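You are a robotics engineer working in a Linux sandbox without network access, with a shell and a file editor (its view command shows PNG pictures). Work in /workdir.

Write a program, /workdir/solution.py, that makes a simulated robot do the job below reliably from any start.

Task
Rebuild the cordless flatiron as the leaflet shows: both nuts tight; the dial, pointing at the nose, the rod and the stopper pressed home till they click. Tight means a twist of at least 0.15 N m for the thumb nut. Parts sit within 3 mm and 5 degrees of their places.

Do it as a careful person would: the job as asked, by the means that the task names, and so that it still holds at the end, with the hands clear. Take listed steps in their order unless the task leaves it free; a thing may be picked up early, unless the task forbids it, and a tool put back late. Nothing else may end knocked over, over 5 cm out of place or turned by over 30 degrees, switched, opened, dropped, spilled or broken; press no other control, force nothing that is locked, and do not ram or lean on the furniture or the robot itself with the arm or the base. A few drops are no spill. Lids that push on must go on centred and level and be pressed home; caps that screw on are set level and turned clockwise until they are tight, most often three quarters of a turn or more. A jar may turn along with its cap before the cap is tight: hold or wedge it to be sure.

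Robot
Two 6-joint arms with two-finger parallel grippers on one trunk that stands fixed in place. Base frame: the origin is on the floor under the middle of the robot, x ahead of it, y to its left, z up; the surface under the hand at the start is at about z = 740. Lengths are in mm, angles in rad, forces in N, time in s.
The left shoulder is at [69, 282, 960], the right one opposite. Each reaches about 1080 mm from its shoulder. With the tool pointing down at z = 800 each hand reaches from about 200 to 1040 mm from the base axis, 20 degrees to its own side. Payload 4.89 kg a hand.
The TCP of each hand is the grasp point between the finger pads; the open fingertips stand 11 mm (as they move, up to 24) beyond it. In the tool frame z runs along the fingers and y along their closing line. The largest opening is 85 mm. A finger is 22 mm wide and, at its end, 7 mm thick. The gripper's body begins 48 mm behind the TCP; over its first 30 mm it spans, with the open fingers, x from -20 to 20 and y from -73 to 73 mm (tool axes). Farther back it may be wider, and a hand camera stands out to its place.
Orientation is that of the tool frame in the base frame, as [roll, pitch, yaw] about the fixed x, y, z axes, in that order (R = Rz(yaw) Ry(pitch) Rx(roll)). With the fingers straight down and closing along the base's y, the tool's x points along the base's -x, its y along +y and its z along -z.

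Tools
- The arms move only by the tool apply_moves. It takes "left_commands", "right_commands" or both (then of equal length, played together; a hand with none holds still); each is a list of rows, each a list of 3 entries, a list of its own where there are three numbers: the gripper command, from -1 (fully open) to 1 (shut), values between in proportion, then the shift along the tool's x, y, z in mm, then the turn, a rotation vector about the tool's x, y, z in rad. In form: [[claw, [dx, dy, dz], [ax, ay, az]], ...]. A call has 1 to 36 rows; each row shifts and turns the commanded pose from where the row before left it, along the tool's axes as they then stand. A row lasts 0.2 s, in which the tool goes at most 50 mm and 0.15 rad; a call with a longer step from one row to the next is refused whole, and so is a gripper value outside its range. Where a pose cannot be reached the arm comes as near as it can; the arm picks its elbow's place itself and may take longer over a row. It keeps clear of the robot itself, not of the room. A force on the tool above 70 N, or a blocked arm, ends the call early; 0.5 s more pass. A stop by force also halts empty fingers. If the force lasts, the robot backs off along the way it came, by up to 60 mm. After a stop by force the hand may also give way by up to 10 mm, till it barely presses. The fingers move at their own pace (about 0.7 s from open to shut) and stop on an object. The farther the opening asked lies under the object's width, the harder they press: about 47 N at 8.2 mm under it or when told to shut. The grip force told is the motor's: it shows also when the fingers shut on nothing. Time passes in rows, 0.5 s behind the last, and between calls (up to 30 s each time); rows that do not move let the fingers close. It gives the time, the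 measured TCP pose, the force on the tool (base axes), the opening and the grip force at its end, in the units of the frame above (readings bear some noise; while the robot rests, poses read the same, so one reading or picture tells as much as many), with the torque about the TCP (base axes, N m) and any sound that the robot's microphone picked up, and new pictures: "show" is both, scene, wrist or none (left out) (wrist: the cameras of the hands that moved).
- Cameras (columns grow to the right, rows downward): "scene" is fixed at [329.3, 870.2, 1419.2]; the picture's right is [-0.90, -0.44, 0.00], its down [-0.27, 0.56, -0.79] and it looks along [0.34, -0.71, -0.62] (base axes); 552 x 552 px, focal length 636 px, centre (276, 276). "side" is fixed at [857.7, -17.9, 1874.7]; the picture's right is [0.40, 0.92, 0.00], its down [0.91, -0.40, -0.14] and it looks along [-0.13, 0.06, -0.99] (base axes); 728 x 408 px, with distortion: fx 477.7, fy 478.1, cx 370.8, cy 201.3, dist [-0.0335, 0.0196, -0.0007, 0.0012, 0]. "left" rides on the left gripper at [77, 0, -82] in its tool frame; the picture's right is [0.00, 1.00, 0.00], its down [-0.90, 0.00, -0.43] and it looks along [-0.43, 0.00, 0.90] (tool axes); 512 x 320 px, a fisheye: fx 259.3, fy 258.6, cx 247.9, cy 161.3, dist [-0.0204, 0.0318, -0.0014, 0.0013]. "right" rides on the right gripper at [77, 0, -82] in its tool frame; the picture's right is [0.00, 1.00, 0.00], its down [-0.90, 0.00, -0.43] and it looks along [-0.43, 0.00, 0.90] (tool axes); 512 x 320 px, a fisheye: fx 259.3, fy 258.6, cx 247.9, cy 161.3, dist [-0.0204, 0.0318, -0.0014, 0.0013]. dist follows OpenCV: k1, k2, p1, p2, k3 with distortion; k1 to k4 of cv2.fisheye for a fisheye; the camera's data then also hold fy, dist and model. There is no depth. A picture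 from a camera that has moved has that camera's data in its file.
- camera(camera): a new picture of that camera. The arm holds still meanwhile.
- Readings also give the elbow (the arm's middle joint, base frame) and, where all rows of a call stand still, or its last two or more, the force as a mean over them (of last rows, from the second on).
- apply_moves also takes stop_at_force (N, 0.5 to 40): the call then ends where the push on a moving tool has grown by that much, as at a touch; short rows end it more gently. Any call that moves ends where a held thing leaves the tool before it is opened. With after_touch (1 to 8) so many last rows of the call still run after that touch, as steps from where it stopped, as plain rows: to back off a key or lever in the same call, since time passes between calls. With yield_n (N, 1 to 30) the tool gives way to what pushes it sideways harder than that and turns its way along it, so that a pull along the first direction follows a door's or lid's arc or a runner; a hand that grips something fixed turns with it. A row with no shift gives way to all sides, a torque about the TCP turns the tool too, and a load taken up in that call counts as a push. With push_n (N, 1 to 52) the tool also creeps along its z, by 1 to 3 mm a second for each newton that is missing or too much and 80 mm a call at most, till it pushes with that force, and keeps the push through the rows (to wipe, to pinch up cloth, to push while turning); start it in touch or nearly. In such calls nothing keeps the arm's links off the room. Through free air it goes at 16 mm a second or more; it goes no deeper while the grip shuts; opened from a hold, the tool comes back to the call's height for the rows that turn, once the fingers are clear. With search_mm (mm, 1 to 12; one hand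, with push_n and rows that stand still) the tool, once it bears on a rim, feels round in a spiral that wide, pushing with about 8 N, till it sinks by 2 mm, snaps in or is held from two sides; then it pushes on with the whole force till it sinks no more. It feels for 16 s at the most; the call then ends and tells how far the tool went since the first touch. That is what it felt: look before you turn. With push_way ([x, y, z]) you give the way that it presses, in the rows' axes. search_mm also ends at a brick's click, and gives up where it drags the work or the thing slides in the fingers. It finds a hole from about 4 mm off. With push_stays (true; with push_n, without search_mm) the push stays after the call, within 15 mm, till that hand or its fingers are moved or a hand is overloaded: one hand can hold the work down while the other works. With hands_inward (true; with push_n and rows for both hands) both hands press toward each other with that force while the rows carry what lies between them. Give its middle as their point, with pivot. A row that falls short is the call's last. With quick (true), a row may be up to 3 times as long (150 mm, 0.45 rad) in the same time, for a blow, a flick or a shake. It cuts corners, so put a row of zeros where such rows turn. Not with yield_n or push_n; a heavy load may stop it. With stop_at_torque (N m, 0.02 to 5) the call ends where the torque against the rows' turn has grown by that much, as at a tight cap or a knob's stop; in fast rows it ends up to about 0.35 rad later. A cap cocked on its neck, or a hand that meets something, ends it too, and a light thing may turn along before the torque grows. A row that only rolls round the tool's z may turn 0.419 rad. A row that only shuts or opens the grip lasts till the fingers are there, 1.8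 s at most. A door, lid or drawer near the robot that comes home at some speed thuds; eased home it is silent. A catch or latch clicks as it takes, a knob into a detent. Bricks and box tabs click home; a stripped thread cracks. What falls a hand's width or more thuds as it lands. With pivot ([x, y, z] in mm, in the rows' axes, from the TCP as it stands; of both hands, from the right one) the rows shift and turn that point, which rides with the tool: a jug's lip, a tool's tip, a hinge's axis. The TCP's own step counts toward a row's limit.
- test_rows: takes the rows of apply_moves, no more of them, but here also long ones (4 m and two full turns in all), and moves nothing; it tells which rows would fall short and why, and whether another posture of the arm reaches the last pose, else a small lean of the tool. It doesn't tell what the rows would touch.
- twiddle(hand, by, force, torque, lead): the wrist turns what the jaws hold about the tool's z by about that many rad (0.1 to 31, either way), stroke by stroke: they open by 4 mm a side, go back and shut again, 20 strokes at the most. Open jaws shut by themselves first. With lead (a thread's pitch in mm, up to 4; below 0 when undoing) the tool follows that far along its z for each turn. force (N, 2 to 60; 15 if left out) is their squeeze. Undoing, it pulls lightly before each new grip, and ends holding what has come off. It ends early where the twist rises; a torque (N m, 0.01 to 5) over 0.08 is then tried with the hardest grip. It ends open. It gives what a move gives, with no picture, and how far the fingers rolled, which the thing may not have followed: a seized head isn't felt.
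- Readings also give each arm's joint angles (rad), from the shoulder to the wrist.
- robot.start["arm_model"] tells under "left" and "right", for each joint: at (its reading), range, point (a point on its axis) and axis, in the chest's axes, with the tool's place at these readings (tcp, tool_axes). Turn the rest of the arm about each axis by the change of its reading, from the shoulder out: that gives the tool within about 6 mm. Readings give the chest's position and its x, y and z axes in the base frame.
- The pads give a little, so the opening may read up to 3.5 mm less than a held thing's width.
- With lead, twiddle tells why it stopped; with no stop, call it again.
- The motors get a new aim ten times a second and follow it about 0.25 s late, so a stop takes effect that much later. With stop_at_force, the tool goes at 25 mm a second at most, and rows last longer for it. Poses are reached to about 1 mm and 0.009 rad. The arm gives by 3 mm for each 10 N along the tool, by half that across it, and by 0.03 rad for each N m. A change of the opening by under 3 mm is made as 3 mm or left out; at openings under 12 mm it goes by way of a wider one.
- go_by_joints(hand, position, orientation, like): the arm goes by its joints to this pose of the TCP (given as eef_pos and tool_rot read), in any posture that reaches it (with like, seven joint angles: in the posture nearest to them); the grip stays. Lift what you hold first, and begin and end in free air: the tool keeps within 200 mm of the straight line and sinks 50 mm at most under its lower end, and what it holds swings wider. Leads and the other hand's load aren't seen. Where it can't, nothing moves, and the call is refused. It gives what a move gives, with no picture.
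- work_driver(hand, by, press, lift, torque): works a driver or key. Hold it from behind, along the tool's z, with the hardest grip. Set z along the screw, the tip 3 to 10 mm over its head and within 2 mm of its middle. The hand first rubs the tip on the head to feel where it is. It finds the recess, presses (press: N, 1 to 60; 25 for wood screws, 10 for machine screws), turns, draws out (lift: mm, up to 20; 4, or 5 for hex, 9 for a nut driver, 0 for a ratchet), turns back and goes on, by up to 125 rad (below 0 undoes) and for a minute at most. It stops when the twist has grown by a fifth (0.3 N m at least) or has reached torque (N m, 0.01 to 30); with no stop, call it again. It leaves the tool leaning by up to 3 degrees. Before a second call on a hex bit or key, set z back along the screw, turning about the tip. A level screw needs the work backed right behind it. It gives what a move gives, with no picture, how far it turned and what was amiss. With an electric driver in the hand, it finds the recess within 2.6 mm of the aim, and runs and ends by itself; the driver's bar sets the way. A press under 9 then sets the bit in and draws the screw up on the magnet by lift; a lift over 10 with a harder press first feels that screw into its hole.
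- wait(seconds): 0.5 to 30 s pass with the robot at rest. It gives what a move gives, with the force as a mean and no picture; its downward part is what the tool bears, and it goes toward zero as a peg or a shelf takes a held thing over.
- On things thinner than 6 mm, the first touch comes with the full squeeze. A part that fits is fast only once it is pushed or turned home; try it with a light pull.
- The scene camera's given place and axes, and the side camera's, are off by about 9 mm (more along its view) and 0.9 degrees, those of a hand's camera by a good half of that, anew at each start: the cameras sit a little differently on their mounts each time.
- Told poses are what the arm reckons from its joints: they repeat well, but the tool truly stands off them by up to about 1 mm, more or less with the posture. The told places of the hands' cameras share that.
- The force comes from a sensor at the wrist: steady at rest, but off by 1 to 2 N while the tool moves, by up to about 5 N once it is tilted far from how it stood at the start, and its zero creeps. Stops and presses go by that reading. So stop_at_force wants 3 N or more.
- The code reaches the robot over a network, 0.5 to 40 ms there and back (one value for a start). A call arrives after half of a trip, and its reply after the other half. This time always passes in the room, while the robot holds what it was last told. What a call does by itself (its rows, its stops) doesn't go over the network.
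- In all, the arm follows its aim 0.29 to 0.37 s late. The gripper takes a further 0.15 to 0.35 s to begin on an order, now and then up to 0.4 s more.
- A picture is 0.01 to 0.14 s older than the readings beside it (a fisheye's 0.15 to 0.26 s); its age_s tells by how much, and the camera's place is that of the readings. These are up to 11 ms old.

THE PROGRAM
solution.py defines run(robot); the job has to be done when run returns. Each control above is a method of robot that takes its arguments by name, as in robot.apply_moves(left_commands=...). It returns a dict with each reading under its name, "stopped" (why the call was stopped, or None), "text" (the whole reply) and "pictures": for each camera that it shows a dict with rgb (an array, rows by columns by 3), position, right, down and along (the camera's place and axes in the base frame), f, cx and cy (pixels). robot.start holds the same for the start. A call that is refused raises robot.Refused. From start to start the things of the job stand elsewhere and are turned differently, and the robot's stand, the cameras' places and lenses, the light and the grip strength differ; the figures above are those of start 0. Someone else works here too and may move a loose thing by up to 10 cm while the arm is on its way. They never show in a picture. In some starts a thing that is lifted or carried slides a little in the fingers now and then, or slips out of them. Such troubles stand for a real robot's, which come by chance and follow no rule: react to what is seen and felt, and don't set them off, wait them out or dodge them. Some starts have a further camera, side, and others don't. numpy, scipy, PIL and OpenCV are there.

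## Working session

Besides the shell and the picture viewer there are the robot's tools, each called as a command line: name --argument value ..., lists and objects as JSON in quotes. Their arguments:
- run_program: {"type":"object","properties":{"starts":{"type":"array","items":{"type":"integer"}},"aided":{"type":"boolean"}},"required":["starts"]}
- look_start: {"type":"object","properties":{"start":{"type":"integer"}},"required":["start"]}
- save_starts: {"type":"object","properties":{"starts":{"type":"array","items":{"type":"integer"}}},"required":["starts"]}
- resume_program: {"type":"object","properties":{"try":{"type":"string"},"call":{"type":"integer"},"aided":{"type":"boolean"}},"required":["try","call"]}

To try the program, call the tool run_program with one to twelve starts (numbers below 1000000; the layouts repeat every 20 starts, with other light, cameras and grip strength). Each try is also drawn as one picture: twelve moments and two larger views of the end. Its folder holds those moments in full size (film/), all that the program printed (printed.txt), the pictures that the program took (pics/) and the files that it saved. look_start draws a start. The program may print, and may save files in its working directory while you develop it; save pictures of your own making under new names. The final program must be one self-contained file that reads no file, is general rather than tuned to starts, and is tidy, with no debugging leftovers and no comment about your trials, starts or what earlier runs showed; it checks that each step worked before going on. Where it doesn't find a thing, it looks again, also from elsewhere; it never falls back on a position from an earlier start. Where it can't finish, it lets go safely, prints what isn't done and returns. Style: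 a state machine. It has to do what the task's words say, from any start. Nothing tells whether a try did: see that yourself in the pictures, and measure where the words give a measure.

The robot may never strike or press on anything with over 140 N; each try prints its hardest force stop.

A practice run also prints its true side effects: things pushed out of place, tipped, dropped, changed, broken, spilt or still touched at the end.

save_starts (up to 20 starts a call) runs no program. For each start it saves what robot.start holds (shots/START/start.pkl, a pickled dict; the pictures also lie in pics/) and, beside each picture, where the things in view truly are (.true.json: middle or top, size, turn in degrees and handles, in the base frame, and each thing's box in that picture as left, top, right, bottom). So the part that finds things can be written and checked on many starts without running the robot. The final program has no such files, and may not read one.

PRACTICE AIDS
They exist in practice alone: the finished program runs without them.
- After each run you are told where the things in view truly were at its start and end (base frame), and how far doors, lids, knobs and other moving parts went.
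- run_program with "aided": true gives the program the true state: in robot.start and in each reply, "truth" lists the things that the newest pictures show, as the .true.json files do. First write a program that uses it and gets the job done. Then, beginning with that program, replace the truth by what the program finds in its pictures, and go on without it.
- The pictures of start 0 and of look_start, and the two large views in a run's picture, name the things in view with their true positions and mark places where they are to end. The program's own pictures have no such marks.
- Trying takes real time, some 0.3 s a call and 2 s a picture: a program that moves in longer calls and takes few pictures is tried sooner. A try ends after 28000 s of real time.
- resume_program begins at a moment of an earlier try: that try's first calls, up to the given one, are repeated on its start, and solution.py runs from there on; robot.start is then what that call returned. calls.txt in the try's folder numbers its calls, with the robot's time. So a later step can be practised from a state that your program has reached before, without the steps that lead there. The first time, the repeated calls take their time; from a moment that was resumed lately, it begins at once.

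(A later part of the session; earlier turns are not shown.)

run_program --starts '[414,409,411,401,402,404,406,407,410,413,417,419]' --aided true

```text
start 414: the program ran to its end; ended at 1180 s after 528 calls; force stops 0; side effects: none; picture: runs/013_start414/film.png
truly, at the start (base frame, mm): soleplate middle [739.0, -56.0, 795.0], turned -24.0 degrees; steam gasket middle [666.0, -399.0, 751.0], turned 80.0 degrees; iron skirt middle [750.0, 207.0, 759.0], turned 10.0 degrees; water tank middle [746.0, 347.0, 773.0], turned 5.0 degrees; heel block middle [810.0, 474.0, 767.0], turned 128.0 degrees; iron handle middle [885.0, -327.0, 754.0], turned -75.0 degrees; thermostat dial middle [742.0, -297.0, 752.0], turned -75.0 degrees; thumb nut middle [737.0, -385.0, 754.0], turned 14.0 degrees; thumb nut middle [824.0, -363.0, 754.0], turned -103.0 degrees; anti-scale rod middle [800.0, -462.0, 756.0], turned 146.0 degrees; filler stopper middle [690.0, -463.0, 755.0], turned 20.0 degrees; housing tray middle [741.0, 256.0, 745.0], turned -80.0 degrees; fittings tray middle [788.0, -352.0, 753.0], turned -75.0 degrees
truly, at the end (base frame, mm): soleplate middle [604.0, -28.0, 795.0], turned -5.0 degrees; steam gasket middle [584.0, -27.0, 755.0], turned 84.0 degrees; iron skirt middle [606.0, -28.0, 763.0], turned -5.0 degrees; water tank middle [554.0, -24.0, 797.0], turned -5.0 degrees; heel block middle [704.0, -36.0, 797.0], turned 176.0 degrees; iron handle middle [630.0, -30.0, 833.0], turned -5.0 degrees; thermostat dial middle [643.0, -31.0, 777.0], turned -4.0 degrees; thumb nut middle [703.0, -36.0, 849.0], turned -84.0 degrees; thumb nut middle [556.0, -24.0, 849.0], turned -123.0 degrees; anti-scale rod middle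 [585.0, -26.0, 831.0], turned -175.0 degrees; filler stopper middle [525.0, -22.0, 801.0], turned -107.0 degrees
The iron is rebuilt: both nuts are tight; the dial, the stopper and the rod have clicked.

start 409: the program ran to its end; ended at 1158 s after 534 calls; force stops 0; side effects: none; picture: runs/013_start409/film.png
truly, at the start (base frame, mm): soleplate middle [653.0, 18.0, 795.0], turned 145.0 degrees; steam gasket middle [561.0, -358.0, 751.0], turned 170.0 degrees; iron skirt middle [694.0, 261.0, 759.0], turned 12.0 degrees; water tank middle [729.0, 406.0, 773.0], turned -168.0 degrees; heel block middle [567.0, 455.0, 767.0], turned 12.0 degrees; iron handle middle [776.0, -311.0, 754.0], turned -78.0 degrees; thermostat dial middle [623.0, -267.0, 752.0], turned 5.0 degrees; thumb nut middle [678.0, -316.0, 754.0], turned -109.0 degrees; thumb nut middle [631.0, -338.0, 754.0], turned -174.0 degrees; anti-scale rod middle [710.0, -435.0, 756.0], turned 94.0 degrees; filler stopper middle [580.0, -387.0, 755.0], turned -156.0 degrees; housing tray middle [683.0, 310.0, 745.0], turned -78.0 degrees; fittings tray middle [678.0, -332.0, 753.0], turned -78.0 degrees; leaflet middle [926.0, 0.0, 873.0], turned -90.0 degrees
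truly, at the end (base frame, mm): soleplate middle [600.0, 2.0, 795.0], turned 2.0 degrees; steam gasket middle [580.0, 1.0, 755.0], turned -92.0 degrees; iron skirt middle [601.0, 2.0, 763.0], turned 2.0 degrees; water tank middle [550.0, 0.0, 797.0], turned 2.0 degrees; heel block middle [699.0, 5.0, 797.0], turned 2.0 degrees; iron handle middle [626.0, 3.0, 833.0], turned 2.0 degrees; thermostat dial middle [639.0, 3.0, 777.0], turned 2.0 degrees; thumb nut middle [552.0, 0.0, 849.0], turned -127.0 degrees; thumb nut middle [699.0, 6.0, 849.0], turned 96.0 degrees; anti-scale rod middle [580.0, 1.0, 831.0], turned -173.0 degrees; filler stopper middle [520.0, -1.0, 801.0], turned -149.0 degrees; fittings tray middle [678.0, -332.0, 753.0], turned -78.0 degrees; housing tray middle [683.0, 310.0, 745.0], turned -78.0 degrees
The iron is rebuilt: both nuts are tight; the dial, the stopper and the rod have clicked.

start 411: the program ran to its end; ended at 1257 s after 604 calls; force stops 0; side effects: none; picture: runs/013_start411/film.png
truly, at the start (base frame, mm): soleplate middle [646.0, 52.0, 795.0], turned -23.0 degrees; steam gasket middle [576.0, -296.0, 751.0], turned -104.0 degrees; iron skirt middle [646.0, 310.0, 759.0], turned 15.0 degrees; water tank middle [553.0, 405.0, 773.0], turned 15.0 degrees; heel block middle [689.0, 440.0, 773.0], turned -75.0 degrees; iron handle middle [780.0, -239.0, 754.0], turned -78.0 degrees; thermostat dial middle [629.0, -239.0, 752.0], turned -152.0 degrees; thumb nut middle [709.0, -363.0, 754.0], turned -123.0 degrees; thumb nut middle [642.0, -126.0, 748.0], turned 98.0 degrees; anti-scale rod middle [674.0, -292.0, 754.0], turned -51.0 degrees; filler stopper middle [545.0, -428.0, 749.0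], turned 33.0 degrees; housing tray middle [633.0, 358.0, 745.0], turned -75.0 degrees; fittings tray middle [682.0, -260.0, 753.0], turned -78.0 degrees
truly, at the end (base frame, mm): soleplate middle [602.0, 6.0, 795.0], turned -1.0 degrees; steam gasket middle [583.0, 6.0, 755.0], turned -58.0 degrees; iron skirt middle [604.0, 6.0, 763.0], turned -2.0 degrees; water tank middle [552.0, 7.0, 797.0], turned -2.0 degrees; heel block middle [702.0, 3.0, 797.0], turned 179.0 degrees; iron handle middle [628.0, 5.0, 833.0], turned -1.0 degrees; thermostat dial middle [641.0, 5.0, 777.0], turned 0.0 degrees; thumb nut middle [554.0, 7.0, 849.0], turned -138.0 degrees; thumb nut middle [701.0, 3.0, 849.0], turned 98.0 degrees; anti-scale rod middle [583.0, 6.0, 831.0], turned -173.0 degrees; filler stopper middle [523.0, 8.0, 801.0], turned 77.0 degrees; housing tray middle [633.0, 358.0, 745.0], turned -75.0 degrees; fittings tray middle [682.0, -260.0, 753.0], turned -78.0 degrees
The iron is rebuilt: both nuts are tight; the dial, the stopper and the rod have clicked.

start 401: the program ran to its end; ended at 1155 s after 533 calls; force stops 0; side effects: none; picture: runs/013_start401/film.png
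truly, at the start (base frame, mm): soleplate middle [727.0, 29.0, 795.0], turned 12.0 degrees; steam gasket middle [541.0, -274.0, 750.0], turned -68.0 degrees; iron skirt middle [725.0, 261.0, 759.0], turned 22.0 degrees; water tank middle [621.0, 343.0, 773.0], turned 22.0 degrees; heel block middle [732.0, 482.0, 767.0], turned -1.0 degrees; iron handle middle [835.0, -313.0, 754.0], turned -78.0 degrees; thermostat dial middle [679.0, -273.0, 752.0], turned 159.0 degrees; thumb nut middle [771.0, -410.0, 754.0], turned -167.0 degrees; thumb nut middle [679.0, -380.0, 754.0], turned -62.0 degrees; anti-scale rod middle [750.0, -376.0, 754.0], turned -51.0 degrees; filler stopper middle [624.0, -422.0, 755.0], turned -81.0 degrees; fittings tray middle [737.0, -332.0, 753.0], turned -78.0 degrees; housing tray middle [706.0, 307.0, 745.0], turned -68.0 degrees
truly, at the end (base frame, mm): soleplate middle [601.0, 0.0, 795.0], turned 0.0 degrees; steam gasket middle [582.0, 0.0, 755.0], turned 15.0 degrees; iron skirt middle [603.0, 0.0, 763.0], turned 0.0 degrees; water tank middle [551.0, 0.0, 797.0], turned -1.0 degrees; heel block middle [700.0, 0.0, 797.0], turned 0.0 degrees; iron handle middle [627.0, 0.0, 833.0], turned 0.0 degrees; thermostat dial middle [640.0, 0.0, 777.0], turned 1.0 degrees; thumb nut middle [553.0, 0.0, 849.0], turned -138.0 degrees; thumb nut middle [700.0, 0.0, 849.0], turned -166.0 degrees; anti-scale rod middle [582.0, 0.0, 831.0], turned -172.0 degrees; filler stopper middle [521.0, 1.0, 801.0], turned 135.0 degrees; housing tray middle [706.0, 307.0, 745.0], turned -68.0 degrees
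The iron is rebuilt: both nuts are tight; the dial, the stopper and the rod have clicked.

start 402: the program ran to its end; ended at 1172 s after 537 calls; force stops 0; side effects: none; picture: runs/013_start402/film.png
truly, at the start (base frame, mm): soleplate middle [589.0, -43.0, 795.0], turned -173.0 degrees; steam gasket middle [529.0, -492.0, 751.0], turned 54.0 degrees; iron skirt middle [639.0, 218.0, 759.0], turned 13.0 degrees; water tank middle [548.0, 315.0, 773.0], turned 13.0 degrees; heel block middle [575.0, 446.0, 767.0], turned 76.0 degrees; iron handle middle [730.0, -339.0, 754.0], turned -78.0 degrees; thermostat dial middle [566.0, -284.0, 752.0], turned -165.0 degrees; thumb nut middle [579.0, -329.0, 754.0], turned 15.0 degrees; thumb nut middle [671.0, -429.0, 754.0], turned -72.0 degrees; anti-scale rod middle [556.0, -487.0, 756.0], turned 70.0 degrees; filler stopper middle [503.0, -408.0, 755.0], turned -77.0 degrees; housing tray middle [626.0, 267.0, 745.0], turned -77.0 degrees; fittings tray middle [632.0, -360.0, 753.0], turned -78.0 degrees
truly, at the end (base frame, mm): soleplate middle [599.0, -15.0, 795.0], turned -5.0 degrees; steam gasket middle [579.0, -13.0, 755.0], turned 73.0 degrees; iron skirt middle [600.0, -15.0, 763.0], turned -5.0 degrees; water tank middle [549.0, -10.0, 797.0], turned -6.0 degrees; heel block middle [697.0, -24.0, 797.0], turned -4.0 degrees; iron handle middle [625.0, -18.0, 833.0], turned -5.0 degrees; thermostat dial middle [637.0, -19.0, 777.0], turned -4.0 degrees; thumb nut middle [697.0, -24.0, 849.0], turned -114.0 degrees; thumb nut middle [551.0, -11.0, 849.0], turned -80.0 degrees; anti-scale rod middle [579.0, -14.0, 831.0], turned 149.0 degrees; filler stopper middle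 [519.0, -7.0, 801.0], turned 165.0 degrees; fittings tray middle [632.0, -359.0, 753.0], turned -78.0 degrees; housing tray middle [626.0, 267.0, 745.0], turned -77.0 degrees; pink napkin middle [355.0, 681.0, 760.0], its own corners [[352.0, 669.0, 740.0], [341.0, 628.0, 741.0], [415.0, 624.0, 741.0], [378.0, 756.0, 741.0]], 20% lying open; yellow napkin middle [544.0, 638.0, 754.0], its own corners [[605.0, 729.0, 752.0], [556.0, 674.0, 741.0], [474.0, 529.0, 742.0], [518.0, 703.0, 741.0]], 29% lying open
The iron is rebuilt: both nuts are tight; the dial, the stopper and the rod have clicked.

start 404: the program ran to its end; ended at 1078 s after 492 calls; force stops 0; side effects: none; picture: runs/013_start404/film.png
truly, at the start (base frame, mm): soleplate middle [713.0, 103.0, 795.0], turned 12.0 degrees; steam gasket middle [635.0, -391.0, 745.0], turned 92.0 degrees; iron skirt middle [732.0, 311.0, 759.0], turned 7.0 degrees; water tank middle [652.0, 418.0, 773.0], turned 7.0 degrees; heel block middle [729.0, 451.0, 773.0], turned -28.0 degrees; iron handle middle [884.0, -237.0, 754.0], turned -78.0 degrees; thermostat dial middle [764.0, -254.0, 752.0], turned -92.0 degrees; thumb nut middle [728.0, -127.0, 748.0], turned -150.0 degrees; thumb nut middle [796.0, -158.0, 754.0], turned 164.0 degrees; anti-scale rod middle [828.0, -285.0, 754.0], turned -121.0 degrees; filler stopper middle [664.0, -336.0, 757.0], turned -120.0 degrees; housing tray middle [725.0, 361.0, 745.0], turned -83.0 degrees; fittings tray middle [786.0, -257.0, 753.0], turned -78.0 degrees
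truly, at the end (base frame, mm): soleplate middle [601.0, -1.0, 795.0], turned 0.0 degrees; steam gasket middle [581.0, -1.0, 755.0], turned 86.0 degrees; iron skirt middle [602.0, -1.0, 763.0], turned 0.0 degrees; water tank middle [551.0, -1.0, 797.0], turned 0.0 degrees; heel block middle [700.0, -1.0, 797.0], turned 180.0 degrees; iron handle middle [627.0, -1.0, 833.0], turned 0.0 degrees; thermostat dial middle [640.0, -1.0, 777.0], turned 0.0 degrees; thumb nut middle [700.0, -1.0, 849.0], turned -152.0 degrees; thumb nut middle [553.0, -1.0, 849.0], turned 132.0 degrees; anti-scale rod middle [581.0, -1.0, 831.0], turned 168.0 degrees; filler stopper middle [521.0, -1.0, 801.0], turned -47.0 degrees
The iron is rebuilt: both nuts are tight; the dial, the stopper and the rod have clicked.

start 406: the program ran to its end; ended at 1375 s after 691 calls; force stops 0; side effects: none; picture: runs/013_start406/film.png
truly, at the start (base frame, mm): soleplate middle [651.0, 66.0, 795.0], turned -16.0 degrees; steam gasket middle [652.0, -281.0, 751.0], turned -12.0 degrees; iron skirt middle [721.0, 312.0, 759.0], turned 8.0 degrees; water tank middle [639.0, 416.0, 773.0], turned 8.0 degrees; heel block middle [688.0, 531.0, 767.0], turned 160.0 degrees; iron handle middle [837.0, -228.0, 754.0], turned -76.0 degrees; thermostat dial middle [710.0, -260.0, 752.0], turned 73.0 degrees; thumb nut middle [759.0, -180.0, 754.0], turned -76.0 degrees; thumb nut middle [774.0, -243.0, 754.0], turned -76.0 degrees; anti-scale rod middle [706.0, -389.0, 756.0], turned -79.0 degrees; filler stopper middle [642.0, -384.0, 755.0], turned 1.0 degrees; housing tray middle [713.0, 361.0, 745.0], turned -82.0 degrees; fittings tray middle [740.0, -252.0, 753.0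], turned -76.0 degrees
truly, at the end (base frame, mm): soleplate middle [603.0, 0.0, 795.0], turned -2.0 degrees; steam gasket middle [584.0, 0.0, 755.0], turned 26.0 degrees; iron skirt middle [605.0, -1.0, 763.0], turned -2.0 degrees; water tank middle [553.0, 1.0, 797.0], turned -1.0 degrees; heel block middle [703.0, -3.0, 797.0], turned 178.0 degrees; iron handle middle [629.0, -1.0, 833.0], turned -1.0 degrees; thermostat dial middle [642.0, -1.0, 777.0], turned -2.0 degrees; thumb nut middle [555.0, 1.0, 849.0], turned -108.0 degrees; thumb nut middle [702.0, -3.0, 849.0], turned -91.0 degrees; anti-scale rod middle [584.0, 0.0, 831.0], turned -174.0 degrees; filler stopper middle [524.0, 2.0, 801.0], turned 41.0 degrees
The iron is rebuilt: both nuts are tight; the dial, the stopper and the rod have clicked.

start 407: the program ran to its end; ended at 1102 s after 501 calls; force stops 0; side effects: none; picture: runs/013_start407/film.png
truly, at the start (base frame, mm): soleplate middle [652.0, 158.0, 795.0], turned -8.0 degrees; steam gasket middle [548.0, -237.0, 751.0], turned 51.0 degrees; iron skirt middle [671.0, 364.0, 759.0], turned 7.0 degrees; water tank middle [590.0, 469.0, 773.0], turned 8.0 degrees; heel block middle [670.0, 507.0, 773.0], turned 135.0 degrees; iron handle middle [770.0, -179.0, 754.0], turned -77.0 degrees; thermostat dial middle [601.0, -143.0, 752.0], turned -156.0 degrees; thumb nut middle [724.0, -289.0, 754.0], turned -103.0 degrees; thumb nut middle [661.0, -111.0, 754.0], turned -145.0 degrees; anti-scale rod middle [684.0, -250.0, 754.0], turned -98.0 degrees; filler stopper middle [571.0, -331.0, 755.0], turned 51.0 degrees; fittings tray middle [673.0, -202.0, 753.0], turned -77.0 degrees
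truly, at the end (base frame, mm): soleplate middle [586.0, 51.0, 795.0], turned 0.0 degrees; steam gasket middle [566.0, 51.0, 755.0], turned 46.0 degrees; iron skirt middle [587.0, 51.0, 763.0], turned 0.0 degrees; water tank middle [536.0, 51.0, 797.0], turned -1.0 degrees; heel block middle [685.0, 52.0, 797.0], turned 0.0 degrees; iron handle middle [612.0, 52.0, 833.0], turned 0.0 degrees; thermostat dial middle [625.0, 51.0, 777.0], turned 1.0 degrees; thumb nut middle [685.0, 51.0, 849.0], turned 161.0 degrees; thumb nut middle [538.0, 51.0, 849.0], turned 171.0 degrees; anti-scale rod middle [566.0, 51.0, 831.0], turned -171.0 degrees; filler stopper middle [506.0, 52.0, 801.0], turned -135.0 degrees; housing tray middle [663.0, 414.0, 745.0], turned -82.0 degrees; fittings tray middle [673.0, -201.0, 753.0], turned -77.0 degrees
The iron is rebuilt: both nuts are tight; the dial, the stopper and the rod have clicked.

start 410: the program ran to its end; ended at 1236 s after 563 calls; force stops 0; side effects: none; picture: runs/013_start410/film.png
truly, at the start (base frame, mm): soleplate middle [625.0, -21.0, 795.0], turned -4.0 degrees; steam gasket middle [580.0, -358.0, 751.0], turned -70.0 degrees; iron skirt middle [683.0, 260.0, 759.0], turned -15.0 degrees; water tank middle [728.0, 533.0, 767.0], turned -132.0 degrees; heel block middle [753.0, 366.0, 773.0], turned -65.0 degrees; iron handle middle [764.0, -313.0, 754.0], turned -84.0 degrees; thermostat dial middle [593.0, -290.0, 752.0], turned 68.0 degrees; thumb nut middle [535.0, -236.0, 754.0], turned 10.0 degrees; thumb nut middle [686.0, -266.0, 754.0], turned -168.0 degrees; anti-scale rod middle [643.0, -434.0, 754.0], turned 134.0 degrees; filler stopper middle [544.0, -433.0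, 755.0], turned -61.0 degrees; fittings tray middle [665.0, -322.0, 753.0], turned -84.0 degrees; housing tray middle [695.0, 309.0, 745.0], turned -105.0 degrees
truly, at the end (base frame, mm): soleplate middle [601.0, 0.0, 795.0], turned -2.0 degrees; steam gasket middle [582.0, 1.0, 755.0], turned -59.0 degrees; iron skirt middle [603.0, 0.0, 763.0], turned -2.0 degrees; water tank middle [551.0, 2.0, 797.0], turned -2.0 degrees; heel block middle [701.0, -3.0, 797.0], turned 179.0 degrees; iron handle middle [627.0, -1.0, 833.0], turned -2.0 degrees; thermostat dial middle [640.0, -1.0, 777.0], turned -2.0 degrees; thumb nut middle [700.0, -3.0, 849.0], turned -84.0 degrees; thumb nut middle [553.0, 2.0, 849.0], turned 162.0 degrees; anti-scale rod middle [582.0, 1.0, 831.0], turned 167.0 degrees; filler stopper middle [521.0, 3.0, 801.0], turned -174.0 degrees; fittings tray middle [665.0, -322.0, 753.0], turned -84.0 degrees; housing tray middle [695.0, 309.0, 745.0], turned -105.0 degrees
The iron is rebuilt: both nuts are tight; the dial, the stopper and the rod have clicked.

start 413: the program ran to its end; ended at 1152 s after 526 calls; force stops 0; side effects: none; picture: runs/013_start413/film.png
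truly, at the start (base frame, mm): soleplate middle [831.0, 56.0, 795.0], turned 82.0 degrees; steam gasket middle [659.0, -268.0, 751.0], turned -123.0 degrees; iron skirt middle [797.0, 319.0, 759.0], turned 12.0 degrees; water tank middle [708.0, 418.0, 773.0], turned 12.0 degrees; heel block middle [782.0, 459.0, 773.0], turned -166.0 degrees; iron handle middle [873.0, -230.0, 754.0], turned -75.0 degrees; thermostat dial middle [730.0, -199.0, 752.0], turned -75.0 degrees; thumb nut middle [714.0, -268.0, 754.0], turned 113.0 degrees; thumb nut middle [807.0, -388.0, 748.0], turned 12.0 degrees; anti-scale rod middle [821.0, -316.0, 754.0], turned -89.0 degrees; filler stopper middle [695.0, -383.0, 755.0], turned -116.0 degrees; housing tray middle [785.0, 368.0, 745.0], turned -78.0 degrees; fittings tray middle [776.0, -255.0, 753.0], turned -75.0 degrees
truly, at the end (base frame, mm): soleplate middle [602.0, 0.0, 795.0], turned -1.0 degrees; steam gasket middle [582.0, 0.0, 755.0], turned -112.0 degrees; iron skirt middle [603.0, 0.0, 763.0], turned -1.0 degrees; water tank middle [552.0, 0.0, 797.0], turned -2.0 degrees; heel block middle [702.0, -3.0, 797.0], turned 178.0 degrees; iron handle middle [628.0, -1.0, 833.0], turned -1.0 degrees; thermostat dial middle [641.0, -1.0, 777.0], turned 0.0 degrees; thumb nut middle [554.0, 1.0, 849.0], turned 88.0 degrees; thumb nut middle [701.0, -2.0, 849.0], turned -59.0 degrees; anti-scale rod middle [583.0, 0.0, 831.0], turned -175.0 degrees; filler stopper middle [522.0, 1.0, 801.0], turned 154.0 degrees
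The iron is rebuilt: both nuts are tight; the dial, the stopper and the rod have clicked.

start 417: the program ran to its end; ended at 1181 s after 526 calls; force stops 0; side effects: none; picture: runs/013_start417/film.png
truly, at the start (base frame, mm): soleplate middle [645.0, 42.0, 795.0], turned 133.0 degrees; steam gasket middle [566.0, -232.0, 751.0], turned -83.0 degrees; iron skirt middle [714.0, 311.0, 759.0], turned 12.0 degrees; water tank middle [625.0, 410.0, 773.0], turned 12.0 degrees; heel block middle [572.0, 493.0, 767.0], turned -132.0 degrees; iron handle middle [774.0, -276.0, 754.0], turned -83.0 degrees; thermostat dial middle [637.0, -228.0, 752.0], turned -83.0 degrees; thumb nut middle [596.0, -293.0, 754.0], turned 34.0 degrees; thumb nut middle [628.0, -317.0, 754.0], turned -136.0 degrees; anti-scale rod middle [705.0, -347.0, 754.0], turned -38.0 degrees; filler stopper middle [588.0, -321.0, 755.0], turned 87.0 degrees; fittings tray middle [675.0, -288.0, 753.0], turned -83.0 degrees; housing tray middle [703.0, 360.0, 745.0], turned -78.0 degrees
truly, at the end (base frame, mm): soleplate middle [604.0, -1.0, 795.0], turned 4.0 degrees; steam gasket middle [583.0, -2.0, 755.0], turned -62.0 degrees; iron skirt middle [605.0, 0.0, 763.0], turned 4.0 degrees; water tank middle [554.0, -4.0, 797.0], turned 3.0 degrees; heel block middle [703.0, 6.0, 797.0], turned -177.0 degrees; iron handle middle [630.0, 1.0, 833.0], turned 4.0 degrees; thermostat dial middle [642.0, 2.0, 777.0], turned 4.0 degrees; thumb nut middle [556.0, -4.0, 849.0], turned 21.0 degrees; thumb nut middle [702.0, 6.0, 849.0], turned 109.0 degrees; anti-scale rod middle [584.0, -2.0, 831.0], turned -168.0 degrees; filler stopper middle [524.0, -5.0, 801.0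], turned 19.0 degrees; fittings tray middle [675.0, -288.0, 753.0], turned -83.0 degrees; housing tray middle [703.0, 360.0, 745.0], turned -78.0 degrees
The iron is rebuilt: both nuts are tight; the dial, the stopper and the rod have clicked.

start 419: the program ran to its end; ended at 1167 s after 535 calls; force stops 0; side effects: none; picture: runs/013_start419/film.png
truly, at the start (base frame, mm): soleplate middle [735.0, 40.0, 795.0], turned -95.0 degrees; steam gasket middle [591.0, -390.0, 751.0], turned 136.0 degrees; iron skirt middle [725.0, 318.0, 759.0], turned 8.0 degrees; water tank middle [643.0, 422.0, 773.0], turned 8.0 degrees; heel block middle [782.0, 442.0, 773.0], turned -82.0 degrees; iron handle middle [802.0, -237.0, 754.0], turned -78.0 degrees; thermostat dial middle [648.0, -202.0, 752.0], turned -91.0 degrees; thumb nut middle [700.0, -165.0, 754.0], turned 77.0 degrees; thumb nut middle [656.0, -128.0, 748.0], turned -14.0 degrees; anti-scale rod middle [675.0, -353.0, 754.0], turned 72.0 degrees; filler stopper middle [630.0, -273.0, 755.0], turned 133.0 degrees; fittings tray middle [704.0, -258.0, 753.0], turned -78.0 degrees; housing tray middle [717.0, 367.0, 745.0], turned -82.0 degrees
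truly, at the end (base frame, mm): soleplate middle [600.0, 4.0, 795.0], turned -2.0 degrees; steam gasket middle [580.0, 5.0, 755.0], turned -166.0 degrees; iron skirt middle [601.0, 4.0, 763.0], turned -2.0 degrees; water tank middle [550.0, 6.0, 797.0], turned -2.0 degrees; heel block middle [699.0, 1.0, 797.0], turned 178.0 degrees; iron handle middle [626.0, 4.0, 833.0], turned -2.0 degrees; thermostat dial middle [639.0, 3.0, 777.0], turned -1.0 degrees; thumb nut middle [552.0, 6.0, 849.0], turned 37.0 degrees; thumb nut middle [699.0, 1.0, 849.0], turned -39.0 degrees; anti-scale rod middle [581.0, 5.0, 831.0], turned 145.0 degrees; filler stopper middle [521.0, 7.0, 801.0], turned 174.0 degrees
The iron is rebuilt: both nuts are tight; the dial, the stopper and the rod have clicked.
```

```bash
cd /workdir/dev && cat build.sh && wc -l src/*.py && python sm.py 13 | tail -60
```

```text
#!/bin/sh
cd /workdir/dev && cat src/[0-9]*.py > sol.py && cat sol.py $1 > ../solution.py
   238 src/10_geometry.py
   169 src/20_models.py
   136 src/25_parts.py
   382 src/30_vision.py
    99 src/35_finding.py
   183 src/40_arm.py
   273 src/50_room.py
   144 src/60_planning.py
   530 src/70_job.py
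  2154 total
   [275] MOUNT handle r: the right arm stopped on its way: the held thing left the tool
   [279] FIND handle r: (missing)
   [287] PLAN handle r: stage 0
   [345] MOUNT front nut r: search [-1.5, 0.5, -2.4]
   [398] MOUNT rear nut r: heard: thud | stoppe
   [398] MOUNT rear nut r: the right arm stopped on its way: the held thing left the tool
   [404] FIND rear nut r: (missing)
   [412] PLAN rear nut r: stage -135
== start407 [499] t=1098 cpu=65 FINISH  r twiddle 17.8 15.7 4.39T 17.8 15.7 5.21T
   [146] MOUNT dial r: search [-0.8, -0.2, -5.2]
   [397] PLAN stopper r: stage -45
== start409 [532] t=1154 cpu=82 FINISH  r twiddle 17.9 15.7 4.39T 17.9 15.7 4.69T
   [132] FIND dial l: (missing)
   [195] MOUNT heel block l: the heel block has slid in the fingers
   [422] PLAN stopper r: nudge
   [474] PLAN rod r: stage -90
   [481] SET_DOWN rod r: the right arm stopped on its way: the held thing left the tool
   [485] FIND rod r: (missing)
== start410 [561] t=1232 cpu=77 FINISH  r twiddle 17.8 15.7 5.20T 17.9 15.7 5.09T
   [75] GRIP gasket r: the gasket did not come up
   [88] FIND gasket r: (missing)
   [213] MOUNT heel block l: search [-0.4, 2.4, -80.0]
   [247] MOUNT tank l: search [0.1, -0.1, -1.6]
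   [247] MOUNT tank l: the tank did not go down into its place
   [263] MOUNT tank l: the tank has slid in the fingers
   [444] PLAN stopper r: stage -90
   [505] PLAN rod r: stage -84
== start411 [602] t=1252 cpu=82 FINISH  r twiddle 17.8 15.7 4.41T 17.9 15.7 4.52T
   [116] MOUNT skirt l: heard: thud | stoppe
   [116] MOUNT skirt l: the left arm stopped on its way: the held thing left the tool
   [124] FIND skirt l: (missing)
   [221] MOUNT heel block l: the left arm stopped on its way: the held thing left the tool
   [225] FIND heel block l: (missing)
   [264] GRIP tank l: the tank did not come up
   [284] GRIP tank l: the tank did not come up
   [429] MOUNT rear nut r: the right arm stopped on its way: the held thing left the tool
   [433] FIND rear nut r: (missing)
== start413 [524] t=1148 cpu=72 FINISH  r twiddle 17.8 15.7 4.41T 17.9 15.7 6.30T
   [110] MOUNT skirt l: search [-0.5, 0.3, -82.7]
   [110] MOUNT skirt l: the skirt did not go down into its place
   [405] PLAN stopper r: stage -90
   [430] MOUNT stopper r: search [-0.5, 0.1, -5.5]
   [464] PLAN rod r: stage -90
== start414 [526] t=1175 cpu=72 FINISH  r twiddle 17.8 14.0 5.44T 17.9 15.7 4.81T
   [146] MOUNT dial r: search [-0.2, -0.1, -5.0]
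   [388] PLAN stopper r: nudge
   [402] PLAN stopper r: stage -90
   [463] PLAN rod r: stage 90
   [493] MOUNT rod r: search [0.0, -0.2, -0.1]
== start417 [524] t=1177 cpu=73 FINISH  r twiddle 17.9 15.7 4.38T 17.9 15.7 4.81T
   [149] MOUNT dial r: search [0.4, -1.0, -4.9]
   [342] MOUNT rear nut r: the rear nut has slid in the fingers
   [407] FIND stopper r: (missing)
   [419] PLAN stopper r: stage -50
== start419 [533] t=1162 cpu=67 FINISH  r twiddle 17.8 15.7 4.41T 17.9 15.7 5.21T
   [83] MOUNT gasket r: the gasket has slid in the fingers
   [171] MOUNT dial r: search [0.1, -0.9, -5.0]
   [422] MOUNT stopper r: search [-0.3, -0.1, -5.4]
   [457] PLAN rod r: stage -90
   [484] MOUNT rod r: the rod has slid in the fingers
```

```bash
cd /workdir/dev && cat dbg.py && cat ed.py && awk 'length>120 {print FILENAME": "FNR": "length}' src/*.py | wc -l
```

```text
# ---- development logging
import pickle,time as _t,traceback,re
np.set_printoptions(precision=1,suppress=True,linewidth=200)
_L=[]; _P=[]; _TR={}
TN={'soleplate':'soleplate','skirt':'iron skirt','tank':'water tank','heel block':'heel block','handle':'iron handle','dial':'thermostat dial','gasket':'steam gasket','front nut':'thumb nut','rear nut':'thumb nut','rod':'anti-scale rod','stopper':'filler stopper'}
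def log(*a):
    with open('log.txt','a') as f: print(*[round(float(x),2) if isinstance(x,(float,np.floating)) else x for x in a],file=f)
def ps(T): return f"{T[:3,3]} r{turn_of(T)/DEG}"
class Spy:
    def __init__(s,r): s.r=r; s.start=r.start; s.Refused=r.Refused; s.n=0; s.t=0; s.job=None; s.state=''
    def __getattr__(s,name):
        def call(**k):
            s.n+=1; r=getattr(s.r,name)(**k); s.t=r.get('time',s.t)
            if r.get('truth'): _TR['last']=r['truth']
            if name=='camera':
                a=s.job.arms[k['camera']=='right']; p=dict(r['pictures'][a.side]); p.update(rgb=cv2.imencode('.png',p['rgb'])[1],n=s.n,state=s.state,name=(s.job.to_do or [''])[0],cam=a.side,tool=a.tool,width=a.width,truth=r.get('truth'),mount=a.camera.mount,cast=a.camera.cast,load=None if a.load is None else a.load.pose,things={n:(t.pose,t.score,t.shape is FITTINGS_TRAY) for n,t in s.job.room.things.items()},built=s.job.room.built); _P.append(p)
            else:
                h=k.get('hand') or ('left' if 'left_commands' in k else 'right'); o={a:b for a,b in k.items() if 'commands' not in a and a not in('hand','push_way')}
                extra=[l for l in r['text'].split('\n') if not re.match(r'(time|left_|right_|chest|\w+ joints allow|truth)',l)]
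                rows=k.get(h+'_commands',[]); still=len(rows)==1 and not any(rows[0][1])
                if o or extra or still: log(f'    [{s.n}]',o or '','z',r[h+'_eef_pos'][2],'F',np.array(r[h+'_force']),'w',r[h+'_width'],'g',r[h+'_finger_force'],re.sub(r'; the commanded pose[^|]*| \(\w+ hand\)|the force on the tool changed by as much as was asked','',' | '.join(extra))[:400])
            return r
        return call
def _truth(name,c,R=np.eye(3)):
    t=[t for t in _TR.get('last',[]) if t['name']==TN[name]]
    if not t: return ''
    t=min(t,key=lambda t:length(t['centre']-c)); return f"err {(c-t['centre'])@R} true yaw {t['yaw']} tilt {t['tilt']}"
def _wrap(name,after=None,state=False):
    f=getattr(Job,name)
    def g(self,*a,**k):
        if state: self.robot.state=name; log(f'[{self.robot.n}] t={self.robot.t:.0f} cpu={_t.process_time():.0f}',name.upper(),(self.to_do or [''])[0],self.arm.side[0])
        try: r=f(self,*a,**k)
        except (Setback,self.robot.Refused) as e:
            if state: log('  SETBACK',name,e)
            raise
        if after: after(self,r)
        return r
    setattr(Job,name,g)
def _found(j,r):
    if r is State.SEARCH: log('  SETBACK find (missing)')
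    if r is State.PLAN: t=j.room.things[j.name]; log('  found',t.centre,'yaw',yaw_of(t.pose)/DEG,'tilt',np.arccos(np.clip(t.pose[2,2],-1,1))/DEG,'score',t.score,_truth(j.name,t.centre))
for _s in State:
    if _s is not State.DONE: _wrap(_s.name.lower(),{'FIND':_found}.get(_s.name),True)
_wrap('plan',lambda j,r:log('  plan NUDGE from',j.step.push[0][:3,3],'by',(j.step.push[1]-j.step.push[0])[:3,3]) if r is State.NUDGE else log('  plan',j.step.purpose.name,'pitch',j.step.grasp.pitch,'cost',j.step.grasp.cost,'yaw',attitude(grasping_tool(j.room.things[j.name],j.step.grasp))[0]/DEG,'lee',leeway(j.room,j.arm,grasping_tool(j.room.things[j.name],j.step.grasp),j.step.grasp.width,(j.name,))[1]))
_wrap('check_load',lambda j,r:log('  load',moved(j.arm.load.pose,j.arm.load.shape.centre)-moved(inverse(j.step.grasp.pose),j.arm.load.shape.centre),'r',turn_of(j.arm.load.pose@j.step.grasp.pose)/DEG,j.arm.load.score,_truth(j.name,moved(j.arm.tool@j.arm.load.pose,j.arm.load.shape.centre),j.arm.tool[:3,:3])))
_wrap('find_on_iron',lambda j,r:log('  seated',ps(inverse(j.seat)@r.pose),r.score,_truth(j.name,r.centre)))
_wrap('locate_iron',lambda j,r:log('  iron',j.iron.pose[:3,3],yaw_of(j.iron.pose)/DEG,j.iron.score,_truth('soleplate',moved(j.iron.pose,SOLEPLATE.centre))))
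def run(robot):
    spy=Spy(robot); job=spy.job=Job(spy)
    try: job.run()
    except Exception: log(traceback.format_exc()); print(traceback.format_exc()[-300:])
    pickle.dump(_P,open('views.pkl','wb'))
def sub(path,*pairs):
    p='/workdir/dev/'+(path if '.' in path else 'src/'+[f for f in __import__('os').listdir('/workdir/dev/src') if f.startswith(path)][0]); s=open(p).read()
    for a,b in zip(pairs[::2],pairs[1::2]):
        if isinstance(a,tuple):
            i=s.index(a[0]); j=s.index(a[1],i+1) if a[1] else len(s); assert s.count(a[0])==1,a; s=s[:i]+b+s[j:]
        else:
            assert s.count(a)==1,(s.count(a),a); s=s.replace(a,b)
    open(p,'w').write(s)
5
```

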